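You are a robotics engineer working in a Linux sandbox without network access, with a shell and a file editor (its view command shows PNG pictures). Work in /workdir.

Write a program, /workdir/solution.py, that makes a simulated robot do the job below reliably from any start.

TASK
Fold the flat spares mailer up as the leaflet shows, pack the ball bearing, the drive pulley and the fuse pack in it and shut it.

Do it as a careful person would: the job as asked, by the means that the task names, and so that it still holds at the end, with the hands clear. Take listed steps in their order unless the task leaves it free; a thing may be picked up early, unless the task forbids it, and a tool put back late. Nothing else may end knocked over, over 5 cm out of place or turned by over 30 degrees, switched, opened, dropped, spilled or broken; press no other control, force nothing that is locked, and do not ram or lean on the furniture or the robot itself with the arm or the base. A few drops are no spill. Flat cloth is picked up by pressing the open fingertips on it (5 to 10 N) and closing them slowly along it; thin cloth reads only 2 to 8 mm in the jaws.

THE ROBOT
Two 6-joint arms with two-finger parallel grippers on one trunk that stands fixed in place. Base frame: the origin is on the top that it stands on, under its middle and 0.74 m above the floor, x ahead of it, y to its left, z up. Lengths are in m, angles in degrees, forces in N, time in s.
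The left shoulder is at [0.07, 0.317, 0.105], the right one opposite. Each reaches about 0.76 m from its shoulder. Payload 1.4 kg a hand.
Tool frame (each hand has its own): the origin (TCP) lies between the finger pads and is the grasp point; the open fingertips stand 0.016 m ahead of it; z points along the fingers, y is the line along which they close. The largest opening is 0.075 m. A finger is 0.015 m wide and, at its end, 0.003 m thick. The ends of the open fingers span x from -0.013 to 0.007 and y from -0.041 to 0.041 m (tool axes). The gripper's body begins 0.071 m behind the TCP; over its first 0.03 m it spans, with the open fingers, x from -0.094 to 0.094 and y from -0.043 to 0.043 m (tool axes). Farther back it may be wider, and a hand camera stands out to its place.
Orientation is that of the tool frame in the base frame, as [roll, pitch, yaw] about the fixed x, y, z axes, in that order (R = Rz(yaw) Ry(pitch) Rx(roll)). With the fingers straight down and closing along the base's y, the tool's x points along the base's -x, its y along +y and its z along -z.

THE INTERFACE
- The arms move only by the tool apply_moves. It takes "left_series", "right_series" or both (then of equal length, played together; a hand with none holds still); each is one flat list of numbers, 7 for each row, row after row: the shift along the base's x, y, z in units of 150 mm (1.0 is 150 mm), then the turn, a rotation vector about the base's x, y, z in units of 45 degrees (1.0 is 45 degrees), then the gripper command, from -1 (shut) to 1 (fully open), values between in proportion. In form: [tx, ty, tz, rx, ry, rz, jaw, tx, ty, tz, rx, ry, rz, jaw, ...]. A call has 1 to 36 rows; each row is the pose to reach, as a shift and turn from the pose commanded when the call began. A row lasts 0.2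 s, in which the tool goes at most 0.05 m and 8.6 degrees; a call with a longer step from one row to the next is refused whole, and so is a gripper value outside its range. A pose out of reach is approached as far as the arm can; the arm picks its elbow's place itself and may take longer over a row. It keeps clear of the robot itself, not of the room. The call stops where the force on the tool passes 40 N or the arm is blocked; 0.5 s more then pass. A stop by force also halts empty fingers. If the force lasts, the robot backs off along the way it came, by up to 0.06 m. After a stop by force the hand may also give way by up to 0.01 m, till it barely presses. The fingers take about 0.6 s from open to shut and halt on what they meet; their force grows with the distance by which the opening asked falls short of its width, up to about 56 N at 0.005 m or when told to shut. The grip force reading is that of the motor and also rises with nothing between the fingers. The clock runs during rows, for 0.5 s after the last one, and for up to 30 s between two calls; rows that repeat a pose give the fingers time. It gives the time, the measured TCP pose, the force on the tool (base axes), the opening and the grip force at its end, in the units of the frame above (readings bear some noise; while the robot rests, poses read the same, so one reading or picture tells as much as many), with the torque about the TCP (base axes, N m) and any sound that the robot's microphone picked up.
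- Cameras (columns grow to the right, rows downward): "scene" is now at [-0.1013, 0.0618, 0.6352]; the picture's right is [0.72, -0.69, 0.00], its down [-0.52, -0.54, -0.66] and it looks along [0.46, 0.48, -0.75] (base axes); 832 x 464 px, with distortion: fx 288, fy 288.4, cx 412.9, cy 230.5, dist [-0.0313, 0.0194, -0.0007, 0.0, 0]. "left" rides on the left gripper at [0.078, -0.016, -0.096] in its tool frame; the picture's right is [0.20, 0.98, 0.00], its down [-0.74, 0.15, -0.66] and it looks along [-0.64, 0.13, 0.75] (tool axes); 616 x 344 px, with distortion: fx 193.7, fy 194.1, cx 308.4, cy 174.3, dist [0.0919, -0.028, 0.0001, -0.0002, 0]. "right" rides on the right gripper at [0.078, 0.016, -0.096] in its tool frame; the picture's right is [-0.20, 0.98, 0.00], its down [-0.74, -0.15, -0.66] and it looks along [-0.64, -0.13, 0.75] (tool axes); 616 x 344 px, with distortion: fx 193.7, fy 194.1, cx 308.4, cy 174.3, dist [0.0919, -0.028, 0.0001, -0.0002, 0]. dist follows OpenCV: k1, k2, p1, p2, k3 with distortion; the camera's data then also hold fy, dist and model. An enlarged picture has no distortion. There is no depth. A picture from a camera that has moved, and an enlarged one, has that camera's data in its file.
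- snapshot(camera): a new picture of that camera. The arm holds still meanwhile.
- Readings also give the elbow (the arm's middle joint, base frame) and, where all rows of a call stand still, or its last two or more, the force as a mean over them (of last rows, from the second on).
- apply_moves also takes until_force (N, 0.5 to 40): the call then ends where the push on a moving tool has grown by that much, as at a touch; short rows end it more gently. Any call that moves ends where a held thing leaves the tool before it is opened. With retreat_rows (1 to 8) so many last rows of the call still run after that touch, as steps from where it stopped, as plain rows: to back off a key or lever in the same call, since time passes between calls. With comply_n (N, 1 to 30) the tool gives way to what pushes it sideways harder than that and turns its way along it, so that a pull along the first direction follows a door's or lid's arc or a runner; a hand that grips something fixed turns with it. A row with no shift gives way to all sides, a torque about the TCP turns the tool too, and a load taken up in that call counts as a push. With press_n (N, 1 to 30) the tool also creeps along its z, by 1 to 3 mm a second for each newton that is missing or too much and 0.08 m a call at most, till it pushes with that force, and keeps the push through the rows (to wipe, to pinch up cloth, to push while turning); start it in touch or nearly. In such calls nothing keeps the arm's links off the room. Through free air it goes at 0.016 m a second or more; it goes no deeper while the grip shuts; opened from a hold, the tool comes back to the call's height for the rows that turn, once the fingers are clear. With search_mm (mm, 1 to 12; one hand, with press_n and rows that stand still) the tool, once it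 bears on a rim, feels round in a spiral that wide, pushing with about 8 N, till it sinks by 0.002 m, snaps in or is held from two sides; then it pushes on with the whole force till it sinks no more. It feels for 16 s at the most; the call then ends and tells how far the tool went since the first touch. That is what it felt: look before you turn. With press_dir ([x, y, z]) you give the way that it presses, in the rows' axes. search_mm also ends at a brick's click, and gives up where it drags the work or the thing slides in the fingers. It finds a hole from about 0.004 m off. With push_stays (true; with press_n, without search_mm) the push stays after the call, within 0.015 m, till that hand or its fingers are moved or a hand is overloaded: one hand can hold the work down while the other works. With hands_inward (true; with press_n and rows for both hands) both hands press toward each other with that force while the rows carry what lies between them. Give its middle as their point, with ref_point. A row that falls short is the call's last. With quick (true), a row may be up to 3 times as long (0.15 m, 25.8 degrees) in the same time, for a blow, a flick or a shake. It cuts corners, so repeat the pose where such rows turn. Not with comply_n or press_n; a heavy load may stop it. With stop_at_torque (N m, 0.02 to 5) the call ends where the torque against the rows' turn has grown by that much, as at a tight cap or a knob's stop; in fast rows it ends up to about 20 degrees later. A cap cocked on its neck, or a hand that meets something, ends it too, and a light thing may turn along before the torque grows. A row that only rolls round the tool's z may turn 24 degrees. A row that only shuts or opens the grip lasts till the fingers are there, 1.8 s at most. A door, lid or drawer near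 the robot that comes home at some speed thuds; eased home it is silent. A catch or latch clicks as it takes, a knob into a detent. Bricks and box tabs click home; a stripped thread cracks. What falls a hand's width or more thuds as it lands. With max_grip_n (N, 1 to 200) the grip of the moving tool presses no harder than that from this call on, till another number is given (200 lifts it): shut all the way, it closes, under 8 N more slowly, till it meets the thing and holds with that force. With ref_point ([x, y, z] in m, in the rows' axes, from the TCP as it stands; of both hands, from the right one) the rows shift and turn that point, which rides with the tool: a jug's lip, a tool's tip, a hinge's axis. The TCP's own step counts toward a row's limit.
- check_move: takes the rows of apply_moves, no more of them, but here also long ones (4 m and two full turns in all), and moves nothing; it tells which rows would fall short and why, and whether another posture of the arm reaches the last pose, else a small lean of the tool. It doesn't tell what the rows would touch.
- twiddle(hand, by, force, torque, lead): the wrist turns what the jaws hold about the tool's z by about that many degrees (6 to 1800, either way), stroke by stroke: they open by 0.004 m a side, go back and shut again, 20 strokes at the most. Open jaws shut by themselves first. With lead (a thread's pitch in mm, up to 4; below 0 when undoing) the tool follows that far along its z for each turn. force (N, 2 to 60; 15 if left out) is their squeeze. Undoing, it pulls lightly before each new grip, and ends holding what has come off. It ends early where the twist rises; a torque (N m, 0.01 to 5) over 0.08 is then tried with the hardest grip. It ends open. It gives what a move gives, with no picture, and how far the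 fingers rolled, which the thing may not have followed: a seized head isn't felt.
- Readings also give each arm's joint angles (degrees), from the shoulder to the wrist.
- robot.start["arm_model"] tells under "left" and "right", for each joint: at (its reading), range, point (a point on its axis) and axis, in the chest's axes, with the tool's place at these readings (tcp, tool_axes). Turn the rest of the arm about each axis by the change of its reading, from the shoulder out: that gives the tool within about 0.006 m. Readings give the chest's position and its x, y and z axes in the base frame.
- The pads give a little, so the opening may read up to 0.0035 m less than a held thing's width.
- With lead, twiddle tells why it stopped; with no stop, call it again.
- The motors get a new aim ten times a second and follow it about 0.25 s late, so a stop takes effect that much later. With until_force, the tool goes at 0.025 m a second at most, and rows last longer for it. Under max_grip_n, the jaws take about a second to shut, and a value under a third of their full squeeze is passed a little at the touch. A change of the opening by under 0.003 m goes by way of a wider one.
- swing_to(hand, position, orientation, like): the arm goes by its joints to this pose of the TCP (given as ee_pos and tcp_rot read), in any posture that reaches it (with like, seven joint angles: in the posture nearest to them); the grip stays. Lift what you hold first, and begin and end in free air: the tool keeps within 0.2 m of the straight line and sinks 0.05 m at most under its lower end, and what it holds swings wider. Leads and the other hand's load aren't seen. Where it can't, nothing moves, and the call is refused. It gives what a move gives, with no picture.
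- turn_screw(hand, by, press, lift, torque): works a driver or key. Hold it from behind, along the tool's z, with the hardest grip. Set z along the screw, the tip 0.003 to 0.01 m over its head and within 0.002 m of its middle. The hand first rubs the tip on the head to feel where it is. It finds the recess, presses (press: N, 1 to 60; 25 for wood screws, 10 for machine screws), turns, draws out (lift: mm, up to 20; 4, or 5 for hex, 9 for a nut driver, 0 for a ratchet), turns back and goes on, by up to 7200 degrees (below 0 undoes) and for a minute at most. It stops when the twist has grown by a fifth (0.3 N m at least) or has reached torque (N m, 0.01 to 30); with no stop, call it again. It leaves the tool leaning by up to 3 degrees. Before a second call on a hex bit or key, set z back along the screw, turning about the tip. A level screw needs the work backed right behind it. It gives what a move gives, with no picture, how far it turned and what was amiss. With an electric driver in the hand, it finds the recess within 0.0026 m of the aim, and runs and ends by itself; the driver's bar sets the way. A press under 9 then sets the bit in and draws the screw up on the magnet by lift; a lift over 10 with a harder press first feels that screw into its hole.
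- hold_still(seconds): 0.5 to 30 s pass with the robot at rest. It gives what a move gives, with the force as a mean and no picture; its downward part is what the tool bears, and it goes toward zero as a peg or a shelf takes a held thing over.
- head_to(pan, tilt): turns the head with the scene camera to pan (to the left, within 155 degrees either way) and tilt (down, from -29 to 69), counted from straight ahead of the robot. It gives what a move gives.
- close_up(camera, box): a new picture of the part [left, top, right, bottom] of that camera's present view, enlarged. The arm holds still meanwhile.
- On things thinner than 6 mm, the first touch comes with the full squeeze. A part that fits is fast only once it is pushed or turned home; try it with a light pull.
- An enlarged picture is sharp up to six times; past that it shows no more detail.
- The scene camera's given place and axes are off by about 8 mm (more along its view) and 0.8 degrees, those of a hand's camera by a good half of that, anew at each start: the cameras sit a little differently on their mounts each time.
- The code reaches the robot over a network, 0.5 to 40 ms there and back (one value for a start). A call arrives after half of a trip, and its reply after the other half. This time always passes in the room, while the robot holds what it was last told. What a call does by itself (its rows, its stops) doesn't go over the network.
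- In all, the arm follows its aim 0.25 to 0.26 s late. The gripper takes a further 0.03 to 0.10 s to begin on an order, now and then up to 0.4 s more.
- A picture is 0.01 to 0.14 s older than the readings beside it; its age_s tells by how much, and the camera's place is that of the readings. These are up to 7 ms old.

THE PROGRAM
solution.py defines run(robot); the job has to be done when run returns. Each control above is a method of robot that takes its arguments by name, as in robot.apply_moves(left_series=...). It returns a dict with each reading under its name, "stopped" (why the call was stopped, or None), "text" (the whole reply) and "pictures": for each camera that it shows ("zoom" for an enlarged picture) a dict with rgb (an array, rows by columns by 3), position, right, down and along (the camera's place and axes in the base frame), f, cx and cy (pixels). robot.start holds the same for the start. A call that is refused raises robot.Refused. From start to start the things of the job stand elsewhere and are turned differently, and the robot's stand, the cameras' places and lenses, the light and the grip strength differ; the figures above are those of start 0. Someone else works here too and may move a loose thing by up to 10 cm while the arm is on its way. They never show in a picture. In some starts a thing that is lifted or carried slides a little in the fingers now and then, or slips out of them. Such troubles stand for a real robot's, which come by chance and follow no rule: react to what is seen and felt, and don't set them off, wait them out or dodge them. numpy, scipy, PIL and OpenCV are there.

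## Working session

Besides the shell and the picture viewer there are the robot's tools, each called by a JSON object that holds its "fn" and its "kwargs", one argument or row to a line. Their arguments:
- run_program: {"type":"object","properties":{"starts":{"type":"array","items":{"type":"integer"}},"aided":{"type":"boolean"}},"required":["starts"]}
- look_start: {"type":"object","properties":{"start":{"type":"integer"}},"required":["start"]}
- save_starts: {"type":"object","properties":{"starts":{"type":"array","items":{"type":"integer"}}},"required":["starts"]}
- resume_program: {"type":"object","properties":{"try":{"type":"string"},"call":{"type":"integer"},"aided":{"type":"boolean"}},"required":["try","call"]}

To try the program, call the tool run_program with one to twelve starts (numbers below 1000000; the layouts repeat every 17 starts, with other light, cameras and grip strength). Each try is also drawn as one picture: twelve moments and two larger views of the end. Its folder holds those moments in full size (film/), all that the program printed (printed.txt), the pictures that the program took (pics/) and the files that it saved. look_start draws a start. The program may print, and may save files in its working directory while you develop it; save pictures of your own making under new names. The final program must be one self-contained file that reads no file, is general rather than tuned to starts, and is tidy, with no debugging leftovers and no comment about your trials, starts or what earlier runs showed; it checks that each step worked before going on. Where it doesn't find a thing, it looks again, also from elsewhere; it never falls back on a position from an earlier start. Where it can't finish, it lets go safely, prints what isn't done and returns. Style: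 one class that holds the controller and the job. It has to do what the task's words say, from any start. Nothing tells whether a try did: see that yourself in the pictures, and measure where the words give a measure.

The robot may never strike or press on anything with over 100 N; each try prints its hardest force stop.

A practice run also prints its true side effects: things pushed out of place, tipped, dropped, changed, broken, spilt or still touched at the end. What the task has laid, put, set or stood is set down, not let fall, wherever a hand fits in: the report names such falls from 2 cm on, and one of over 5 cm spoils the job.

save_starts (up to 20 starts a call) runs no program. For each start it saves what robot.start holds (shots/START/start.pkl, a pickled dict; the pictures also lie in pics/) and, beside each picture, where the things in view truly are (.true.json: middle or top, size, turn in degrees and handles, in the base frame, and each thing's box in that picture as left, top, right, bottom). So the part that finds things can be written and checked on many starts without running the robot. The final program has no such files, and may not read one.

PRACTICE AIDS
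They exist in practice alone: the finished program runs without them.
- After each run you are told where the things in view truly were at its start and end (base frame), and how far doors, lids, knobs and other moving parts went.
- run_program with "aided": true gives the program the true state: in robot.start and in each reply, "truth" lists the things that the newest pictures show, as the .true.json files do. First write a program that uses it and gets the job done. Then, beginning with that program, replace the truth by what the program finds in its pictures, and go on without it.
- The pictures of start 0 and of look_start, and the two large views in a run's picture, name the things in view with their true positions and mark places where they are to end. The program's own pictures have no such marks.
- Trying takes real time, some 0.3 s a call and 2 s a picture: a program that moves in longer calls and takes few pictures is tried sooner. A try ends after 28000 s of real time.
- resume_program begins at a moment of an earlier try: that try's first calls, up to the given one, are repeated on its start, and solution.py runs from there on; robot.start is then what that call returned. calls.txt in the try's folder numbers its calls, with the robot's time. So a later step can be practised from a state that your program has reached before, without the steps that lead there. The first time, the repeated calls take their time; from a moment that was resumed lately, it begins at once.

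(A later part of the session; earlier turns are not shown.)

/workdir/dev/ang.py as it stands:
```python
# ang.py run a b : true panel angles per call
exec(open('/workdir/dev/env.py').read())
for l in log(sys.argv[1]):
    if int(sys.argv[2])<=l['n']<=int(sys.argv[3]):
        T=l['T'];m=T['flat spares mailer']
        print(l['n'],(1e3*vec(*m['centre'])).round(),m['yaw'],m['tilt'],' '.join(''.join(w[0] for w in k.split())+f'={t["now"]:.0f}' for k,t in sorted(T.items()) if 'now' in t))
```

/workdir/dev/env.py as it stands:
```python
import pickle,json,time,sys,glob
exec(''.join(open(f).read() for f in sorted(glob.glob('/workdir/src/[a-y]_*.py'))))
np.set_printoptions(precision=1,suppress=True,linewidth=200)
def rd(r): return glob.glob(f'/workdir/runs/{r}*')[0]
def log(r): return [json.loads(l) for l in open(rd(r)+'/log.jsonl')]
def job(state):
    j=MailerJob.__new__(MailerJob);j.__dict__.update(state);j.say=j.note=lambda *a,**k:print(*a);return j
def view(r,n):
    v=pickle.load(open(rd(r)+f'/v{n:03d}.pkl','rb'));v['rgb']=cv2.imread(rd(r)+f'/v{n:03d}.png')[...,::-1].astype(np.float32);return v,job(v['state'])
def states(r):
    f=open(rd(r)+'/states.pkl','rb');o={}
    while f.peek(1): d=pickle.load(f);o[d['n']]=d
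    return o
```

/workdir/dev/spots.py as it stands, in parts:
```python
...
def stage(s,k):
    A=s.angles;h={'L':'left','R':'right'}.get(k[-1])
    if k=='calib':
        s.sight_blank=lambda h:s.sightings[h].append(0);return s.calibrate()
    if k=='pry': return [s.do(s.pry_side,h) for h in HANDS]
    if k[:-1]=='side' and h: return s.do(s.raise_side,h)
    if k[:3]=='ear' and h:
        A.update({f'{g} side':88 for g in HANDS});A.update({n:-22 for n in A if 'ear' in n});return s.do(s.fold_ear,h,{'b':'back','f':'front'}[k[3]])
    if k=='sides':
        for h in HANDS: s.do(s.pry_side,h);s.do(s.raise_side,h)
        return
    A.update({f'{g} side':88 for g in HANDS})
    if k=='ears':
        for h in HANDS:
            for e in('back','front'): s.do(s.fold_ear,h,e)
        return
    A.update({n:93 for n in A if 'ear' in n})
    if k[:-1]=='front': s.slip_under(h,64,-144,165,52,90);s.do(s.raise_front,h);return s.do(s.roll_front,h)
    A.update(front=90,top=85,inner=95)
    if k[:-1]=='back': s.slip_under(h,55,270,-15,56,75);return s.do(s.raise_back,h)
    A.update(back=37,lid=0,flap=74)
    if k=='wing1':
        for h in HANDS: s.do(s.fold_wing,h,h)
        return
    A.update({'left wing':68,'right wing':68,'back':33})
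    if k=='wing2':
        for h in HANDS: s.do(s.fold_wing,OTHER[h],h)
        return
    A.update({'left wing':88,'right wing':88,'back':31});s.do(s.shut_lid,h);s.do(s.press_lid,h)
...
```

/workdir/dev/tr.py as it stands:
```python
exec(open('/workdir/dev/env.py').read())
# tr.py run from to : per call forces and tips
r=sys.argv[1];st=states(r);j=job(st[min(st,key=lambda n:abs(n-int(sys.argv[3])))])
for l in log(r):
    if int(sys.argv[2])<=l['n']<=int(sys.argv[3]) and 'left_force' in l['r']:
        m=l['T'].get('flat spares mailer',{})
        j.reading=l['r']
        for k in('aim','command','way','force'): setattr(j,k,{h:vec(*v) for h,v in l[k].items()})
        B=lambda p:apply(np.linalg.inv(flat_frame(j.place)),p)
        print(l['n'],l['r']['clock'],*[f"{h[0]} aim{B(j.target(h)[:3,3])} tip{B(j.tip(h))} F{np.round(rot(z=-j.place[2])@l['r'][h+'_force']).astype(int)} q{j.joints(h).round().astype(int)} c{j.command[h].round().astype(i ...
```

```bash
cd /workdir; sed -i 's/s.sight_blank=lambda h:s.sightings/s.sight_blank=lambda h,*a:s.sightings/' dev/spots.py
P=$(python3 -c "print(' '.join(f'{x},{y},{a}' for x in (220,240,260) for y in (40,70,90,110) for a in (-88,-81,-74)))")
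(timeout 3000 python3 dev/spots.py calib,pry,sideL,sideR,earbR,earfR,earbL,earfL $P > /tmp/spotsC.txt 2>/tmp/spots.err &) ; cat src/b_ctrl.py
```

```text
class MailerJob:
    """The robot's controller and the job."""

    def __init__(self, robot):
        self.robot = robot
        self.reading = robot.start
        self.errors = {hand: np.zeros(len(ERROR_SPREAD)) for hand in HANDS}
        self.sightings = {hand: [] for hand in HANDS}
        self.fingertips = {hand: [] for hand in HANDS}
        self.lag = {hand: JOINT_LAG.copy() for hand in HANDS}
        self.trim = {hand: np.zeros((2, 6)) for hand in HANDS}
        self.jaw = {hand: OPEN for hand in HANDS}
        self.point = {hand: np.zeros(3) for hand in HANDS}
        self.command, self.aim, self.way, self.force, self.mount = {}, {}, {}, {}, {}
        self.adopt_reading()
        self.head_error = np.zeros(6)
        self.overview = None
        self.carrying = None
        self.clicks = 0
        self.place = self.spot = None
        self.parts = {}
        self.grips_tried = []
        self.bare = self.inland = self.clear = None
        self.angles = dict.fromkeys(CREASES, 0.0)

    # ------------------------------------------------------------ arms

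    def call(self, control, **arguments):
        reply = getattr(self.robot, control)(**arguments)
        if 'left_ee_pos' in reply:
            self.reading = reply
        self.clicks += sum(line.count('click') for line in reply['text'].splitlines() if 'heard' in line)
        return reply

    def read_pose(self, hand):
        """Fingertip pose as the motors tell it."""
        axes = Rotation.from_euler('xyz', self.reading[hand + '_tcp_rot'], degrees=True).as_matrix()
        return frame(1e3 * vec(*self.reading[hand + '_ee_pos']) + axes @ TCP_TO_TIP, axes)

    def joints(self, hand):
        return inverse(hand, self.read_pose(hand))

    def opening(self, hand):
        return 1e3 * self.reading[hand + '_opening']

    def play(self, hand):
        return np.tanh(5 * (self.command[hand] - self.joints(hand)))

    def adopt_reading(self):
        """Takes the arms' present posture as their command, as the robot does at a stop."""
        for hand in HANDS:
            self.command[hand] = self.aim[hand] = self.joints(hand)
            self.way[hand], self.force[hand] = np.zeros(6), np.zeros(3)
        self.adrift = set(HANDS)

    def tip(self, hand):
        """Where the hand's working point is."""
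        q = self.joints(hand) - LINK_FLEX * self.bend(hand)
        return apply(arm_pose(hand, q, self.errors[hand], self.play(hand)), self.point[hand])

    def bend(self, hand):
        return deflection(hand, self.aim[hand], self.force[hand], self.point[hand])

    def target(self, hand):
        """Pose that the hand's working point is meant to have."""
        return arm_pose(hand, self.aim[hand], self.errors[hand]) @ frame(self.point[hand])

    def solve(self, hand, position, axes, point=(0, 0, 0)):
        """Joint readings at which a point of the tool truly has this pose."""
        errors = self.errors[hand]
        q = inverse(hand, np.linalg.inv(base_shift(hand, errors)) @ frame(position - axes @ point, axes))
        return q - errors[:6] - sag(hand, q - errors[:6])

    def room(self, hand, legs):
        """How near to a joint's end these legs take the arm."""
        return min(joint_margin(self.solve(hand, leg['to'], leg['axes'], leg.get('point', (0, 0, 0)))) for leg in legs)

    def leg(self, hand, to=None, axes=None, jaw=None, force=None, point=None, speed=60, swing=False, rows=1):
        """One leg of a path: the rows it needs, and its joints, jaw and force at a share of the way.

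        `point` is the tool point that goes to `to` and pushes with `force`; it stays in use afterwards.
        A swing goes by the joints, without dipping, and eases in and out; other legs are straight.
        """
        if point is not None:
            self.point[hand] = vec(*point)
        start, q0, jaw0, force0 = self.target(hand), self.aim[hand], self.jaw[hand], self.force[hand]
        to = start[:3, 3] if to is None else to
        axes = start[:3, :3] if axes is None else axes
        jaw = jaw0 if jaw is None else jaw
        force = force0 if force is None else vec(*force)
        shift, turn = to - start[:3, 3], rotvec(axes @ start[:3, :3].T)
        q1 = self.solve(hand, to, axes, self.point[hand])
        if joint_margin(q1) < min(-5, joint_margin(q0)) or q1[2] < 10:
            raise Failed(f'the {hand} hand cannot reach {np.round(to)}')
        need = [rows, abs(jaw - jaw0) / 25, norm((force - force0) * (1, 1, 0.4)) / 2.5]
        if swing:
            need += [1 + norm(shift) / 30, 1 + norm(turn) / 5.3, 1 + abs(q1 - q0).max() / 6]
        else:
            need += [norm(shift) / (0.2 * speed), norm(turn) / 6]

        def at(share):
            if swing:
                eased = share ** 2 * (3 - 2 * share)
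                pose = arm_pose(hand, q0 + (q1 - q0) * eased, self.errors[hand]) @ frame(self.point[hand])
                dip = max(0, start[2, 3] + eased * shift[2] - pose[2, 3])
                for rise in np.linspace(dip, 0, 9):
                    q = self.solve(hand, pose[:3, 3] + (0, 0, rise), pose[:3, :3], self.point[hand])
                    if joint_margin(q) > 0:
                        break
            else:
                q = self.solve(hand, start[:3, 3] + share * shift, rot(*share * turn) @ start[:3, :3],
                               self.point[hand])
            return q, jaw0 + share * (jaw - jaw0), force0 + share * (force - force0)

        return int(np.ceil(max(need))), at

    def lead(self, hand):
        """Joint command that brings the soft, rubbing joints to their aim with the wanted push."""
        way, (below, above) = self.way[hand], self.lag[hand] + self.trim[hand]
        friction = (above + below) / 2 + way * ((above - below) / 2 + JOINT_PLAY)
        return self.aim[hand] + friction + (1 + LINK_FLEX) * self.bend(hand)

    def move(self, **paths):
        """Moves the hands along their paths (a leg, or a list of legs), leg by leg together."""
        paths = {hand: [path] if isinstance(path, dict) else path for hand, path in paths.items()}
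        rows = {hand: [] for hand in paths}
        before = [dict(state) for state in (self.aim, self.jaw, self.force, self.way)]
        for legs in zip_longest(*paths.values(), fillvalue={}):
            try:
                plans = {hand: self.leg(hand, **leg) for hand, leg in zip(paths, legs)}
            except Failed:
                self.aim, self.jaw, self.force, self.way = before
                raise
            count = max(need for need, _ in plans.values())
            for hand, (_, at) in plans.items():
                for i in range(count):
                    q, self.jaw[hand], self.force[hand] = at((i + 1) / count)
                    self.way[hand] = (self.way[hand] + (q - self.aim[hand]) / 0.12).clip(-1, 1)
                    self.trim[hand] *= np.exp(-abs(q - self.aim[hand]).max() / 12)
                    self.aim[hand] = q
                    rows[hand].append((self.lead(hand), self.jaw[hand]))
        self.send(rows)

    def go(self, hand, *path, **leg):
        self.move(**{hand: list(path) or leg})

    def ease(self, hand, *path):
        """Goes leg by leg, letting the soft joints and the card catch up after each."""
        for leg in path:
            self.go(hand, leg)

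    def series(self, hand, rows):
        """Rows of joint commands and jaw openings, as the robot takes them."""
        origin, numbers = tcp_pose(hand, self.command[hand]), []
        for q, jaw in rows:
            pose = tcp_pose(hand, q)
            numbers += [*(pose - origin)[:3, 3] / 150, *rotvec(pose[:3, :3] @ origin[:3, :3].T) / 45,
                        np.clip(2 * jaw / OPEN - 1, -1, 1)]
        return [float(number) for number in numbers]

    def passable(self, hand, *legs):
        """Whether the arm can swing through these poses and keep well clear of the mast and of its own foot."""
        for body in (MAST[0], ARM_BASE[hand]):
            stops = [self.command[hand]]
            stops += [self.solve(hand, leg['to'] + 14 * unit((body - leg['to']) * (1, 1, 0)), leg['axes']) for leg in legs]
            rows = [(q, self.jaw[hand]) for a, b in zip(stops, stops[1:]) for q in np.linspace(a, b, 36 // len(legs))[1:]]
            if 'would meet' in self.call('check_move', **{hand + '_series': self.series(hand, rows)})['text']:
                return False
        return True

    def berth(self, hand, start, end):
        """How far from what stands on the bench the hand keeps on its swing between two poses."""
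        stops = [self.solve(hand, leg['to'], leg['axes']) for leg in (start, end)]
        return on_map(self.clear, np.vstack([apply(arm_pose(hand, q, self.errors[hand]), HAND_BULK)
                                             for q in np.linspace(*stops, 7)[1:]]))

    def send(self, rows):
        """Plays rows of joint commands and jaw openings, splitting those that are too long."""
        fine, last = [], {hand: self.command[hand] for hand in rows}
        for row in zip(*rows.values()):
            steps = [between(tcp_pose(hand, last[hand]), tcp_pose(hand, q)) for hand, (q, _) in zip(rows, row)]
            parts = 1 + int(max(max(norm(step[:3]) / 48, norm(step[3:]) / 8.3) for step in steps))
            fine += [{hand: (last[hand] + (q - last[hand]) * (i + 1) / parts, jaw)
                      for hand, (q, jaw) in zip(rows, row)} for i in range(parts)]
            last = {hand: q for hand, (q, _) in zip(rows, row)}
        while fine:
            batch = fine[:36]
            reply = self.call('apply_moves', **{hand + '_series': self.series(hand, [row[hand] for row in batch])
                                                for hand in batch[0]})
            self.command.update({hand: q for hand, (q, _) in batch[-1].items()})
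            gave_way = re.search(r'row (\d+).*held thing left', reply['stopped'] or '')
            if gave_way and not self.carrying:
                # Card that yields between the fingers ends a call too: take up the rows again.
                standing = {hand: (self.command[hand], self.jaw[hand]) for hand in HANDS}
                self.command, self.adrift = {hand: self.joints(hand) for hand in HANDS}, set(HANDS)
                return self.send({hand: [row.get(hand, standing[hand]) for row in fine[int(gave_way[1]) - 1:]]
                                  for hand in HANDS})
            if reply['stopped'] or 'out of reach' in reply['text']:
                self.adopt_reading()
                raise Failed(reply['stopped'] or 'a hand fell short of its path')
            fine = fine[36:]

    def settle(self, *hands, within=0.8):
        """Trims hands in free air onto their aim, learning how far each joint lags."""
        for _ in range(3):
            rows = {}
            for hand in hands:
                q = self.joints(hand)
                miss = self.aim[hand] + JOINT_PLAY * self.way[hand] - q
                for joint in np.nonzero(abs(self.way[hand]) == 1)[0]:
                    side = int(self.way[hand][joint] > 0)
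                    self.lag[hand][side, joint] += 0.15 * np.clip(miss[joint], -0.5, 0.5)
                    self.trim[hand][side, joint] += 0.85 * np.clip(miss[joint], -0.5, 0.5)
                if norm(self.tip(hand) - self.target(hand)[:3, 3]) > within:
                    self.way[hand] = np.where(abs(miss) > 0.1, np.sign(miss), self.way[hand])
                    rows[hand] = [(self.lead(hand), self.jaw[hand])] * 2
            if not rows:
                return
            self.send(rows)

    def lift(self, hand, height):
        """Legs that end a hand's push and raise it to this height at least."""
        x, y, z = self.target(hand)[:3, 3]
        return [dict(force=(0, 0, 0)), dict(to=vec(x, y, max(z, height)), speed=120)]

    def home(self, hand):
        return dict(to=REST_SPOT[hand], axes=pointing(), swing=True)

    def swing_round(self, hand, **leg):
        """Swings to a pose, by way of the resting spot if the robot itself or anything else is in the direct way."""
        pose, home = self.target(hand), self.home(hand)
        direct = self.berth(hand, dict(to=pose[:3, 3], axes=pose[:3, :3]), leg) >= min(10, self.berth(hand, home, leg))
        self.go(hand, *[] if direct and self.passable(hand, leg) else [home], dict(leg, swing=True))

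    def resting(self, hand):
        return norm(self.target(hand)[:3, 3] - REST_SPOT[hand]) < 1

    def rest(self, *hands):
        """Frees and lifts the hands and takes them out of the head camera's way."""
        for hand in sorted(hands or HANDS, key=lambda hand: -self.target(hand)[2, 3]):
            if self.opening(hand) > self.jaw[hand] + 4:
                self.go(hand, jaw=min(OPEN, self.opening(hand) + 20), rows=3)
            if not self.resting(hand):
                self.go(hand, *self.lift(hand, 70), dict(self.home(hand), point=(0, 0, 0)))
            if hand in self.adrift:
                self.anchor(hand)

    def let_go(self):
        """Puts back what is carried, ends all pushes and grips, and takes the hands away as far as it can."""
        spare = suppress(Failed, self.robot.Refused)
        if self.carrying:
            hand, way_back = self.carrying
            with spare:
                if 25 < self.opening(hand) < 60:
                    self.go(hand, *self.lift(hand, 80), *way_back)
            self.carrying = None
        for hand in HANDS:
            with spare:
                self.go(hand, dict(force=(0, 0, 0)), dict(jaw=min(OPEN, self.opening(hand) + 20), rows=3))
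        for hand in HANDS:
            pose = self.target(hand)
            back = dict(to=apply(pose, (0, 0, -55)), axes=pose[:3, :3], point=self.point[hand])
            if not self.resting(hand) and self.room(hand, [back]) > 0:
                with spare:
                    self.go(hand, back)
        for hand in 2 * sorted(HANDS, key=lambda hand: -self.target(hand)[2, 3]):
            with spare:
                self.rest(hand)

    def anchor(self, hand):
        """Rows count from the robot's own command; an absolute move makes that known again."""
        tcp = forward(hand, self.command[hand]) @ frame(-TCP_TO_TIP)
        self.call('swing_to', hand=hand, position=(tcp[:3, 3] / 1e3).tolist(),
                  orientation=Rotation.from_matrix(tcp[:3, :3]).as_euler('xyz', degrees=True).tolist())
        self.adrift.discard(hand)

    # ------------------------------------------------------------ cameras

    def look(self, camera, box=None):
        """A new picture, with the camera's pose as well as it is known."""
        if box is None:
            picture = self.call('snapshot', camera=camera)['pictures'][camera]
        else:
            picture = self.call('close_up', camera=camera, box=[int(edge) for edge in box])['pictures']['zoom']
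        axes = Rotation.from_matrix(np.array([picture[key] for key in ('right', 'down', 'along')]).T)
        told = frame(1e3 * vec(*picture['position']), axes.as_matrix())
        if camera == 'scene':
            pose = told @ nudge(self.head_error)
        else:
            self.mount[camera] = np.linalg.inv(self.read_pose(camera)) @ told
            pose = self.camera_pose(camera, self.joints(camera), self.play(camera), self.errors[camera])
        return dict(rgb=np.asarray(picture['rgb'], np.float32), told=told, pose=pose,
                    focal=vec(picture['f'], picture.get('fy', picture['f'])),
                    centre=vec(picture['cx'], picture['cy']), dist=picture.get('dist', (0, 0)))

    def camera_pose(self, hand, q, play, errors):
        return arm_pose(hand, q, errors, play) @ self.mount[hand] @ nudge(errors[12:18])

    def turn_head(self, pan, tilt):
        self.call('head_to', pan=pan, tilt=tilt)
        self.overview = self.look('scene')

    def look_at(self, points):
        """An enlarged picture of these points from the head."""
        pixels = project(self.overview, points)
        size = vec(*self.overview['rgb'].shape[1::-1])
        half = size / 2 * np.clip(((np.ptp(pixels, axis=0) + 24) / size).max(), 1 / 6, 0.99)
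        middle = np.clip((pixels.min(0) + pixels.max(0)) / 2, half, size - 1 - half)
        return self.look('scene', [*(middle - half), *(middle + half)])

    def locate_blank(self):
        """Finds the flat blank from the head, and the head camera's error with it."""
        self.overview = self.look('scene')
        rough = search_blank(self.overview)
        view = self.look_at(apply(flat_frame(rough), OUTLINE))
        x, _, matches = fit_outline(
            view, lambda x: np.linalg.inv(flat_frame(rough + x[6:])) @ view['told'] @ nudge(x),
            vec(6, 6, 10, 0.6, 0.6, 0.6, 30, 30, 6), (24, 16, 10, 6, 4, 3))
        if matches < 100:
            return False
        self.head_error, self.place = x[:6], rough + x[6:]
        self.overview['pose'] = self.overview['told'] @ nudge(self.head_error)
        return True

    def sight_fingers(self, hand):
        """Finds the open fingertips in the hand's camera: they are what stays dark while the hand shifts."""
        spot, views = self.target(hand)[:3, 3], []
        for shift in ((14, 0, 10), (0, 14, 10), (0, 0, 0)):
            self.go(hand, to=spot + shift, jaw=OPEN, rows=4)
            views.append(self.look(hand))
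        view = dict(views[0], rgb=np.max([view['rgb'] for view in views], 0))
        tips = find_fingertips(view, self.mount[hand], self.opening(hand))
        self.note('tips', hand, [p - project(view, c, self.mount[hand]) for c, p in tips])  # DEV
        if len(tips) == 2:
            self.fingertips[hand] = [(dict(view, rgb=None), *tip) for tip in tips]

    def sight_blank(self, hand, leeway=1.8):
        """Measures the hand camera's pose on the flat blank and, if that is plausible, refits the arm's errors."""
        if not self.fingertips[hand]:
            self.sight_fingers(hand)
        view = self.look(hand)
        guess, spread = np.linalg.inv(flat_frame(self.place)) @ view['pose'], vec(20, 20, 20, 6, 6, 6)
        fits = [fit_outline(view, lambda x: guess @ nudge(x), spread, reaches)
                for reaches in ((36, 24, 16, 10, 6, 4, 3), (10, 6, 4, 3))]
        self.note('sight', hand, *[a for fit in fits for a in fit[::2]])  # DEV
        fits = [fit for fit in fits if fit[2] >= 80 and norm(fit[0] / spread) < leeway]
        if not fits:
            return False
        x, covariance, _ = max(fits, key=lambda fit: fit[2])
        weight = np.linalg.cholesky(np.linalg.inv(covariance + np.diag(vec(0.7, 0.7, 0.7, 0.2, 0.2, 0.2) ** 2))).T
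        self.sightings[hand].append((self.joints(hand), self.play(hand), view['pose'] @ nudge(x), weight))
        self.fit_arm(hand)
        return True

    def fit_arm(self, hand):
        def misfit(errors):
            mount = self.mount[hand] @ nudge(errors[12:18])
            return np.concatenate(
                [weight @ between(seen, self.camera_pose(hand, q, play, errors))
                 for q, play, seen, weight in self.sightings[hand]]
                + [1.5 * (project(view, corner, mount) - pixel) for view, corner, pixel in self.fingertips[hand]]
                + [errors / ERROR_SPREAD])

        self.errors[hand] = least_squares(misfit, self.errors[hand], loss='soft_l1', f_scale=2,
                                          x_scale=ERROR_SPREAD, max_nfev=12).x
```

```bash
cd /workdir; cat src/c_bench.py; sed -n 1,40p src/a_view.py
```

```text
    # ------------------------------------------------------------ the bench and the parts

    def outlooks(self):
        """Gives one camera after another to look over the bench with: the head, past each arm in turn, then the hands."""
        self.rest()
        for pan in (HEAD_POSE['pan'], 55, -50):
            self.turn_head(pan, HEAD_POSE['tilt'])
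            yield 'scene'
        for hand, side in SIDE.items():
            self.go(hand, to=vec(250, 100 * side, 125), axes=pointing(65 * side, 15, 65 * side), swing=True)
            self.turn_head(-50 * side, 48)
            yield 'scene'
            self.rest(hand)
        for hand, side in SIDE.items():
            for turn in (0, 35 * side, -35 * side):
                self.go(hand, to=ARM_BASE[hand] + rot(z=turn) @ (215, 0, 30), axes=pointing(turn), jaw=0, swing=True)
                yield hand
            self.rest(hand)

    def see_part(self, name, view, near, floor=0.0, within=3.5):
        """Takes a part's place from a near or enlarged picture, if that shows it whole."""
        found = find_part(view, name, square_grid(near, 150, 1.0), floor)
        self.note('see', name, *found[:1])  # DEV
        if found and found[0][0] < within:
            self.parts[name] = found[0][1]
            return True
        return False

    def spot_parts(self, camera):
        """Takes a closer look at whatever has the colour of a missing part."""
        view = self.overview if camera == 'scene' else self.look(camera)
        for name in [name for name in PARTS if name not in self.parts]:
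            tried = []
            for _, place in find_part(view, name, square_grid(vec(250, 0), 850, 2.5)):
                if len(tried) < 3 and all(norm((place - other)[:2]) > 50 for other in tried):
                    tried.append(place)
                    closer = self.look_at(apply(flat_frame(place), circle(75, 9))) if camera == 'scene' else view
                    if self.see_part(name, closer, place):
                        break

    def survey(self):
        """Finds the blank and the parts, and maps the bench's edges and what stands on it."""
        plans = []
        for camera in self.outlooks():
            if camera == 'scene':
                if self.place is None:
                    self.locate_blank()
                plan = plan_view(self.overview, MAP_GRID, 0)
                hidden = arm_shadow(self.overview, {hand: self.joints(hand) for hand in HANDS})
                plans.append((plan, (distance_from(plan.sum(-1) == 0) > 12) & ~hidden))
            self.spot_parts(camera)
            if len(plans) == 5 and len(self.parts) == len(PARTS):
                break
        self.rest()
        self.turn_head(**HEAD_POSE)
        if self.place is None:
            raise Failed('the flat mailer is not to be seen')
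        from_blank = distance_from(footprint(apply(flat_frame(self.place), OUTLINE)))
        from_parts = distance_from(footprint(*[apply(flat_frame(place), circle(30, 0)) for place in self.parts.values()]))
        self.bare = bare_bench(plans, abs(from_blank - 32) < 20)
        corners = MAP_GRID[self.bare]
        bench = footprint(corners[ConvexHull(corners).vertices])
        self.inland = distance_from(~bench) - distance_from(bench)
        clutter = np.any([seen for _, seen in plans], 0) & ~self.bare
        clutter &= (self.inland > 12) & (from_blank > 20) & (from_parts > 35)
        self.clear = distance_from(distance_from(~clutter) > 10) - 10
        self.bare |= (from_blank < 20) | (from_parts < 20)

    def seek_part(self, name):
        self.parts.pop(name, None)
        for camera in self.outlooks():
            self.spot_parts(camera)
            if name in self.parts:
                break
        self.rest()
        self.turn_head(**HEAD_POSE)
        if name not in self.parts:
            raise Failed(f'the {name} is not to be seen')

    def grip_room(self, hand, name, spot, axes):
        """How much room a hand has at a part on the bench: to its joints' ends, itself, the mast and other things."""
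        pose = frame((*spot[:2], 4), axes)
        bulk = apply(pose, HAND_BULK)
        fingers = apply(pose, [(x, y, 0) for x in (-20, 6) for y in (-45, 45)])[:, :2]
        return min(3 * self.room(hand, [dict(to=pose[:3, 3] + (0, 0, z), axes=axes) for z in (0, 80)]),
                   norm((bulk - ARM_BASE[hand])[:, :2]).min() - 60,
                   norm(bulk[:, None] - np.linspace(*MAST, 12)).min() - 45,
                   self.berth(hand, self.home(hand), dict(to=pose[:3, 3], axes=axes)) + 5,
                   *[2 * norm(fingers - place[:2]).min() - 60 for other, place in self.parts.items() if other != name])

    def best_grip(self, name, spot, hands, leans, turns=range(0, 360, 20)):
        """The room, hand, turn and lean of the best grip on a part that lies at this spot."""
        def merit(room, hand, turn, lean):
            outward = spot[:2] - ARM_BASE[hand][:2]
            in_vain = sum(norm(spot[:2] - place[:2]) < 15 and abs(wrap(turn - tried)) < 30
                          for place, tried in self.grips_tried)
            return (min(room, 40) + min(room, 80) / 10 - lean / 2 - norm(outward) / 30
                    - abs(wrap(turn - heading(outward))) / 20 - 12 * in_vain)

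        grips = [(self.grip_room(hand, name, spot, pointing(turn, lean, turn)), hand, turn, lean)
                 for hand in hands for turn in turns for lean in leans]
        for room, hand, turn, lean in sorted(grips, key=lambda grip: -merit(*grip))[:10]:
            way_down = [dict(to=vec(*spot[:2], z), axes=pointing(turn, lean, turn)) for z in (80, 0)]
            if self.passable(hand, self.home(hand), *way_down):
                return room, hand, turn, lean
        return -np.inf, hand, turn, lean

    def pick_up(self, name, floor=0.0):
        """Grips a part, upright if it can, and lifts it a little. Gives the hand and its lean."""
        square, first = name == 'fuse pack', self.parts[name]
        turns = first[2] + vec(0, 180) if square else range(0, 360, 20)
        room, hand, turn, lean = self.best_grip(name, first, HANDS, [0], turns)
        if room < 12:
            room, hand, turn, lean = self.best_grip(name, first, HANDS, (0, 12, 24, 36), turns)
        self.say('pick', name, first, room, hand, turn, lean)  # DEV
        if room < -10:
            raise Failed(f'the {name} is out of reach')
        self.grips_tried.append((first, turn))

        def above(height):
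            x, y, yaw = self.parts[name]
            twist = turn + square * wrap(2 * (yaw - first[2])) / 2
            return dict(to=vec(x, y, floor + height), axes=pointing(twist, lean, twist))

        self.go(hand, **above(80), jaw=OPEN, point=GRIP_POINT, swing=True)
        for height in (34, 4):
            self.settle(hand, within=2)
            if not self.angles['front'] and height > 4:
                self.sight_blank(hand)
            if not self.see_part(name, self.look(hand), first, floor, within=5):
                del self.parts[name]
                raise Failed(f'the {name} is no longer there')
            if norm((self.parts[name] - first)[:2]) > 40:
                raise Failed(f'the {name} has moved')
            self.go(hand, above(self.target(hand)[2, 3] - floor), above(height))
        self.go(hand, dict(rows=1), dict(jaw=0, rows=7), dict(rows=2))
        self.say('gripped', self.parts[name], self.tip(hand), self.opening(hand))  # DEV
        self.check_grip(hand, name)
        self.carrying = hand, [dict(above(70), swing=True), above(15), dict(above(4), speed=25)]
        self.go(hand, above(40))
        return hand, lean

    def check_grip(self, hand, name):
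        if abs(self.opening(hand) - PARTS[name]['width']) > 9:
            self.parts.pop(name)
            raise Failed(f'the {name} is not in the fingers')

    def set_down(self, hand, name, spot, axes):
        """Lowers the held part onto a spot, allowing for how it sits in the fingers, and lets go."""
        height = self.target(hand)[2, 3]
        self.settle(hand, within=2)
        self.check_grip(hand, name)
        tip, slid = self.tip(hand), 0.0
        if self.see_part(name, self.look(hand), tip, tip[2] - 4):
            slid = np.clip((self.parts[name] - tip)[:2] @ axes[:2, 0], -12, 12)
        self.say('slid', slid)  # DEV
        aim = spot - slid * axes[:, 0] * (1, 1, 0)
        self.go(hand, dict(to=vec(*aim[:2], height)), dict(to=aim + (0, 0, 14)),
                dict(to=aim + (0, 0, 3), force=(0, 0, -1), speed=25), dict(rows=2))
        self.carrying = None
        self.parts[name] = vec(*spot[:2], heading(axes[:, 0]))
        self.go(hand, dict(jaw=PARTS[name]['width'] + 9, rows=5), dict(rows=3), *self.lift(hand, 80))

    def park(self, name, hand, lean, from_work):
        """Sets the held part down on bare bench, clear of the work and within easy reach."""
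        reach = norm(MAP_GRID - ARM_BASE[hand][:2])
        room = np.min([from_work - 45, self.inland - 50, self.clear - 70, distance_from(~self.bare) - 15, reach - 160,
                       350 - reach, norm(MAP_GRID * (1, 0.7)) - 135, MAP_GRID[..., 0] - 10,
                       *[norm(MAP_GRID - place[:2]) - 85 for other, place in self.parts.items() if other != name]], 0)
        merit = np.minimum(room, 15) - norm(MAP_GRID - self.parts[name][:2]) / 60
        choices = []
        for _ in range(8):
            spot = MAP_GRID.reshape(-1, 2)[merit.argmax()]
            grip_room, _, turn, _ = self.best_grip(name, spot, [hand], [lean])
            choices.append((merit.max() + min(grip_room, 25), *spot, turn))
            merit[norm(MAP_GRID - spot) < 50] = -np.inf
        _, x, y, turn = max(choices)
        self.say('park', max(choices))  # DEV
        self.swing_round(hand, to=vec(x, y, 45), axes=pointing(turn, lean, turn))
        self.set_down(hand, name, vec(x, y, 0), pointing(turn, lean, turn))

    def put_in(self, name):
        """Sets a part into the tray. A leaning hand doesn't fit in, so it only brings the part nearer."""
        hand, lean = self.pick_up(name)
        if lean:
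            return self.park(name, hand, lean, distance_from(footprint(apply(flat_frame(self.place), circle(190, 0)))))
        x, y, turn = PARTS[name]['slot']
        axes = self.hold(hand, turn)
        near = norm((self.parts[name] - self.at(0, 40, 0))[:2]) < 280
        self.go(hand, *self.lift(hand, 80 if near else 40))
        self.swing_round(hand, to=self.at(150 * SIDE[hand], 0, 80), axes=axes)
        self.go(hand, dict(to=self.at(x, y, 78), swing=True), dict(to=self.at(x, y, 62)))
        self.set_down(hand, name, self.at(x, y, CARD), axes)

def circle(radius, *heights):
    return np.array([rot(z=angle) @ (radius, 0, z) for z in heights for angle in range(0, 360, 15)])


MAST = vec(0, 0, 0), vec(-110, 0, 400)
HAND_BULK = [(94, 0, -110), (6, 52, -90), (6, -52, -90), (-94, 52, -90), (-94, -52, -90), (-44, 0, -240)]
# Where the hands come down to the bench while they fold, in the box frame.
ELBOW_ROOM = np.array([(x, y, 0) for x, y in ((290, -35), (290, 115), (-290, 115), (-290, -35), (-140, -60), (-140, -170),
                                              (150, -170), (150, -60))])
PART_HEIGHT = 18.0
# For each part: two sums of log red, green and blue that both pass 1 on its colour, the
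# coloured shape, its width in the jaws, and its place and the hand's turn in the box.
PARTS = {'ball bearing': dict(tint=[(3.5, -7, 3.5), (2.8, -2.8, 0)], width=47, slot=(-39, -19, 0),
                              shape=circle(19.5, PART_HEIGHT)),
         'drive pulley': dict(tint=[(-1.9, 0, 1.9), (0, -3.6, 3.6)], width=44, slot=(39, -17, 0),
                              shape=circle(22, 0, PART_HEIGHT)),
         'fuse pack': dict(tint=[(-4, 4, 0), (0, 4, -4)], width=40, slot=(0, 31, 90),
                           shape=np.vstack([circle(4, 2, PART_HEIGHT - 2) + (x, y, 0) for x in (-31, 31) for y in (-16, 16)]))}


def square_grid(middle, half, step):
    steps = np.arange(-half, half + 0.1, step)
    return np.stack(np.meshgrid(steps, steps), -1) + middle[:2]


def find_part(view, name, grid, floor=0.0):
    """Fits a part's outline to each blob of its colour. Gives pairs of misfit and place, the best first."""
    part, eye, top = PARTS[name], view['pose'][:3, 3], floor + PART_HEIGHT
    colour = (np.log(plan_view(view, grid, top) + 12) @ np.transpose(part['tint'])).min(-1)
    ways, blobs, found = circle(1, 0)[:, :2].T, [], []
    for level in (0.6, 1, 1.5):
        coloured = cv2.GaussianBlur(colour, (0, 0), 0.8) > level
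        joined = cv2.dilate(coloured.astype(np.uint8), np.ones((int(14 / norm(grid[0, 1] - grid[0, 0])),) * 2))
        labels = cv2.connectedComponents(joined)[1] * coloured
        blobs += [grid[window][labels[window] == i + 1] for i, window in enumerate(find_objects(labels))]
    for blob in blobs:
        extents = np.ptp(blob @ ways, axis=0)
        if extents.min() < 10 or not 24 < extents.max() < 130:
            continue
```

```bash
cd /workdir; python3 dev/ang.py 084_start20 365 402 | cut -c1-220; python3 dev/tr.py 084_start20 384 393 right | cut -c1-200; cat runs/085_start37/say.txt | cut -c1-200 | head -30
```

```text
365 [290.  14.   1.] -89.0 0 bw=44 fw=89 iw=95 lbe=94 lfe=90 llw=0 ls=90 l=4 lf=108 rbe=93 rfe=90 rlw=0 rs=89 wt=84
366 [290.  14.   1.] -89.0 0 bw=42 fw=89 iw=95 lbe=94 lfe=90 llw=0 ls=90 l=4 lf=123 rbe=93 rfe=90 rlw=0 rs=89 wt=84
367 [290.  14.   1.] -89.0 0 bw=42 fw=89 iw=95 lbe=94 lfe=90 llw=0 ls=90 l=4 lf=124 rbe=93 rfe=90 rlw=0 rs=89 wt=84
368 [290.  14.   1.] -89.0 0 bw=44 fw=89 iw=95 lbe=94 lfe=90 llw=0 ls=90 l=4 lf=73 rbe=93 rfe=90 rlw=0 rs=89 wt=84
369 [290.  14.   1.] -89.0 0 bw=44 fw=89 iw=95 lbe=94 lfe=90 llw=0 ls=90 l=0 lf=73 rbe=93 rfe=90 rlw=0 rs=89 wt=84
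370 [290.  13.   2.] -89.0 0 bw=44 fw=89 iw=95 lbe=94 lfe=90 llw=0 ls=90 l=0 lf=73 rbe=93 rfe=90 rlw=0 rs=89 wt=84
371 [290.  13.   2.] -89.0 0 bw=44 fw=89 iw=95 lbe=94 lfe=90 llw=0 ls=90 l=0 lf=73 rbe=93 rfe=90 rlw=0 rs=89 wt=84
372 [290.  13.   2.] -89.0 0 bw=44 fw=89 iw=95 lbe=94 lfe=90 llw=0 ls=90 l=0 lf=73 rbe=93 rfe=90 rlw=0 rs=89 wt=84
373 [284.   2.   4.] -87.0 1 bw=42 fw=89 iw=95 lbe=94 lfe=90 llw=10 ls=90 l=1 lf=73 rbe=92 rfe=90 rlw=0 rs=89 wt=84
374 [296. -15.   2.] -87.0 0 bw=41 fw=89 iw=95 lbe=94 lfe=90 llw=105 ls=90 l=2 lf=73 rbe=92 rfe=90 rlw=0 rs=89 wt=84
375 [291.  -8.   3.] -85.0 1 bw=40 fw=89 iw=95 lbe=93 lfe=90 llw=114 ls=90 l=2 lf=73 rbe=92 rfe=90 rlw=0 rs=89 wt=84
376 [282.  13.   2.] -89.0 0 bw=41 fw=89 iw=95 lbe=93 lfe=90 llw=66 ls=90 l=0 lf=73 rbe=92 rfe=90 rlw=0 rs=89 wt=84
377 [282.  13.   2.] -89.0 0 bw=41 fw=89 iw=95 lbe=93 lfe=90 llw=66 ls=90 l=0 lf=73 rbe=92 rfe=90 rlw=0 rs=89 wt=84
378 [282.  13.   2.] -89.0 0 bw=41 fw=89 iw=95 lbe=93 lfe=90 llw=66 ls=90 l=0 lf=73 rbe=92 rfe=90 rlw=0 rs=89 wt=84
379 [282.  13.   2.] -89.0 0 bw=41 fw=89 iw=95 lbe=93 lfe=90 llw=66 ls=90 l=0 lf=73 rbe=92 rfe=90 rlw=0 rs=89 wt=84
380 [278.  20.   4.] -90.0 2 bw=39 fw=89 iw=95 lbe=93 lfe=90 llw=66 ls=90 l=2 lf=73 rbe=92 rfe=90 rlw=21 rs=89 wt=84
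381 [284.  27.   4.] -90.0 2 bw=38 fw=89 iw=95 lbe=93 lfe=90 llw=66 ls=90 l=4 lf=73 rbe=92 rfe=90 rlw=114 rs=89 wt=84
382 [282.  22.   2.] -91.0 0 bw=38 fw=89 iw=95 lbe=93 lfe=90 llw=66 ls=90 l=3 lf=73 rbe=92 rfe=90 rlw=115 rs=89 wt=84
383 [277.   7.   2.] -89.0 0 bw=38 fw=89 iw=95 lbe=93 lfe=90 llw=66 ls=90 l=-1 lf=73 rbe=92 rfe=90 rlw=68 rs=89 wt=84
384 [277.   7.   2.] -89.0 0 bw=38 fw=89 iw=95 lbe=93 lfe=90 llw=66 ls=90 l=-1 lf=73 rbe=92 rfe=90 rlw=68 rs=89 wt=84
385 [277.   7.   2.] -89.0 0 bw=38 fw=89 iw=95 lbe=93 lfe=90 llw=66 ls=90 l=-1 lf=73 rbe=92 rfe=90 rlw=68 rs=89 wt=84
386 [277.   7.   2.] -89.0 0 bw=38 fw=89 iw=95 lbe=93 lfe=90 llw=66 ls=90 l=-1 lf=73 rbe=92 rfe=90 rlw=68 rs=89 wt=84
387 [277.   7.   2.] -89.0 0 bw=38 fw=89 iw=95 lbe=93 lfe=90 llw=66 ls=90 l=-1 lf=73 rbe=92 rfe=90 rlw=68 rs=89 wt=84
388 [286.   8.   2.] -99.0 0 bw=37 fw=89 iw=95 lbe=93 lfe=90 llw=66 ls=90 l=-0 lf=73 rbe=92 rfe=90 rlw=68 rs=89 wt=84
389 [286.   8.   2.] -99.0 0 bw=37 fw=89 iw=95 lbe=93 lfe=90 llw=66 ls=90 l=-0 lf=73 rbe=92 rfe=90 rlw=68 rs=89 wt=84
390 [286.   8.   2.] -99.0 0 bw=37 fw=89 iw=95 lbe=93 lfe=90 llw=66 ls=90 l=-0 lf=73 rbe=92 rfe=90 rlw=68 rs=89 wt=84
391 [286.   8.   2.] -99.0 0 bw=37 fw=89 iw=95 lbe=93 lfe=90 llw=66 ls=90 l=-0 lf=73 rbe=92 rfe=90 rlw=68 rs=89 wt=84
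392 [286.   8.   2.] -99.0 0 bw=37 fw=89 iw=95 lbe=93 lfe=90 llw=66 ls=90 l=-0 lf=73 rbe=92 rfe=90 rlw=68 rs=89 wt=84
393 [286.   8.   2.] -99.0 0 bw=37 fw=89 iw=95 lbe=93 lfe=90 llw=66 ls=90 l=-0 lf=73 rbe=92 rfe=90 rlw=68 rs=89 wt=84
394 [285.   1.   4.] -99.0 2 bw=37 fw=89 iw=95 lbe=93 lfe=90 llw=66 ls=90 l=-0 lf=73 rbe=92 rfe=90 rlw=68 rs=89 wt=84
395 [286.  20.   2.] -89.0 0 bw=37 fw=89 iw=95 lbe=93 lfe=90 llw=66 ls=90 l=-0 lf=73 rbe=92 rfe=90 rlw=68 rs=89 wt=84
396 [286.  20.   2.] -89.0 0 bw=37 fw=89 iw=95 lbe=93 lfe=90 llw=66 ls=90 l=-0 lf=73 rbe=92 rfe=90 rlw=68 rs=89 wt=84
397 [286.  20.   2.] -89.0 0 bw=37 fw=89 iw=95 lbe=93 lfe=90 llw=66 ls=90 l=-0 lf=73 rbe=92 rfe=90 rlw=68 rs=89 wt=84
398 [286.  20.   2.] -89.0 0 bw=37 fw=89 iw=95 lbe=93 lfe=90 llw=66 ls=90 l=-0 lf=73 rbe=92 rfe=90 rlw=68 rs=89 wt=84
399 [286.  20.   2.] -89.0 0 bw=37 fw=89 iw=95 lbe=93 lfe=90 llw=66 ls=90 l=-0 lf=73 rbe=92 rfe=90 rlw=68 rs=89 wt=84
400 [284.  16.   7.] -89.0 4 bw=35 fw=89 iw=95 lbe=93 lfe=90 llw=66 ls=90 l=-1 lf=73 rbe=92 rfe=90 rlw=93 rs=89 wt=84
401 [288.  26.   8.] -93.0 5 bw=36 fw=89 iw=95 lbe=93 lfe=90 llw=66 ls=90 l=1 lf=73 rbe=92 rfe=90 rlw=148 rs=89 wt=84
402 [289.  27.   8.] -95.0 4 bw=36 fw=89 iw=95 lbe=93 lfe=90 llw=66 ls=90 l=1 lf=73 rbe=92 rfe=90 rlw=148 rs=89 wt=84
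384 901.4 r aim[298.9  29.8 105. ] tip[301.1  31.3 103.5] F[-2  0  2] q[  2  -1 108  78  -2   3] c[ 27  -4 118  24   1  22]
386 905.0 r aim[ 81.   65.7 150. ] tip[ 78.9  62.4 148.4] F[ 6 -1 -4] q[ 45   1  98  59 -24  41] c[  1  -1 109  79  -3   2]
387 907.1 r aim[-100.8   75.9   94.4] tip[-101.7   71.3   95. ] F[10 -2 -2] q[ 60  27  83  39 -36  49] c[ 45   1  98  57 -25  42]
388 910.4 r aim[-103.2  103.8   68.5] tip[-102.3  106.5   68.9] F[-8  2  2] q[ 56  30  84  32 -33  45] c[ 60  28  82  38 -37  50]
389 912.0 r aim[-103.2  103.8   68.5] tip[-103.5  103.8   69. ] F[-8  2  0] q[ 56  30  84  32 -33  45] c[ 56  30  85  32 -33  45]
390 913.7 r aim[-103.1  103.8   68.5] tip[-103.4  103.9   69. ] F[-1 -1 -1] q[ 56  30  84  32 -33  45] c[ 56  30  85  32 -33  45]
391 915.2 r aim[-90.8  65.1 105.6] tip[-94.7  62.8 104.6] F[-7  3  1] q[ 61  24  85  40 -36  50] c[ 56  30  85  32 -33  45]
392 919.1 r aim[298.9  29.8 105. ] tip[297.6  29.9 106. ] F[-3  4  2] q[  2  -2 108  79  -2   3] c[ 61  23  86  41 -37  51]
  >>321 stopped in row 2 (right hand): the held thing left the tool; the commanded pose is now the measured one
  >>322 stopped in row 2 (right hand): the held thing left the tool; the commanded pose is now the measured one
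[323] 48,-94.1,81.4 F4,-6,-4 64/1/52/95/84 ;315 48,-67.7,77.5 F4,-7,-2 80/4/66/95/84 ;316 48,-57.7,66.2 F-2,-2,4 90/6/77/95/84 ;317 49,-57.5,51.2 F-2,-1,5 91/9/93/95/84 ;318 56,-60.9,29.6 F-1,2,5 89/1
[326] 60,-65.7,6.2 F-3,5,-0 90/28/130/90/88 ;324 60,-73.0,6.2 F-2,3,0 91/56/123/90/88 ;325 60,-73.1,6.2 F-3,3,1 91/57/122/90/88 ;326 | 274,28,1,-90,0 iw=122 rs=88 wt=57
[326] squeezed r:[59.7 -74.7 6.2] F[-3 3 1] o8 | 274,28,1,-90,0
  >>328 heard: click, click
[328] 58,-72.3,6.9 F-1,1,-2 90/85/95/90/89 ;328 | 280,30,2,-90,0 iw=95 rs=89 wt=85
obs335 [268.8 35.3 -89.6] err[0.9 0.4 0. ] 152 1.00 front=89+1 top=84-6 inner=95-1
obs335 [269.1 35.2 -89.5] err[1.2 0.3 0. ] 127 0.87 ls=89-1 rs=89-1 front=89-28 top=84-59 inner=95-60
[335] end t= 729.9 | 280,30,2,-90,0
```

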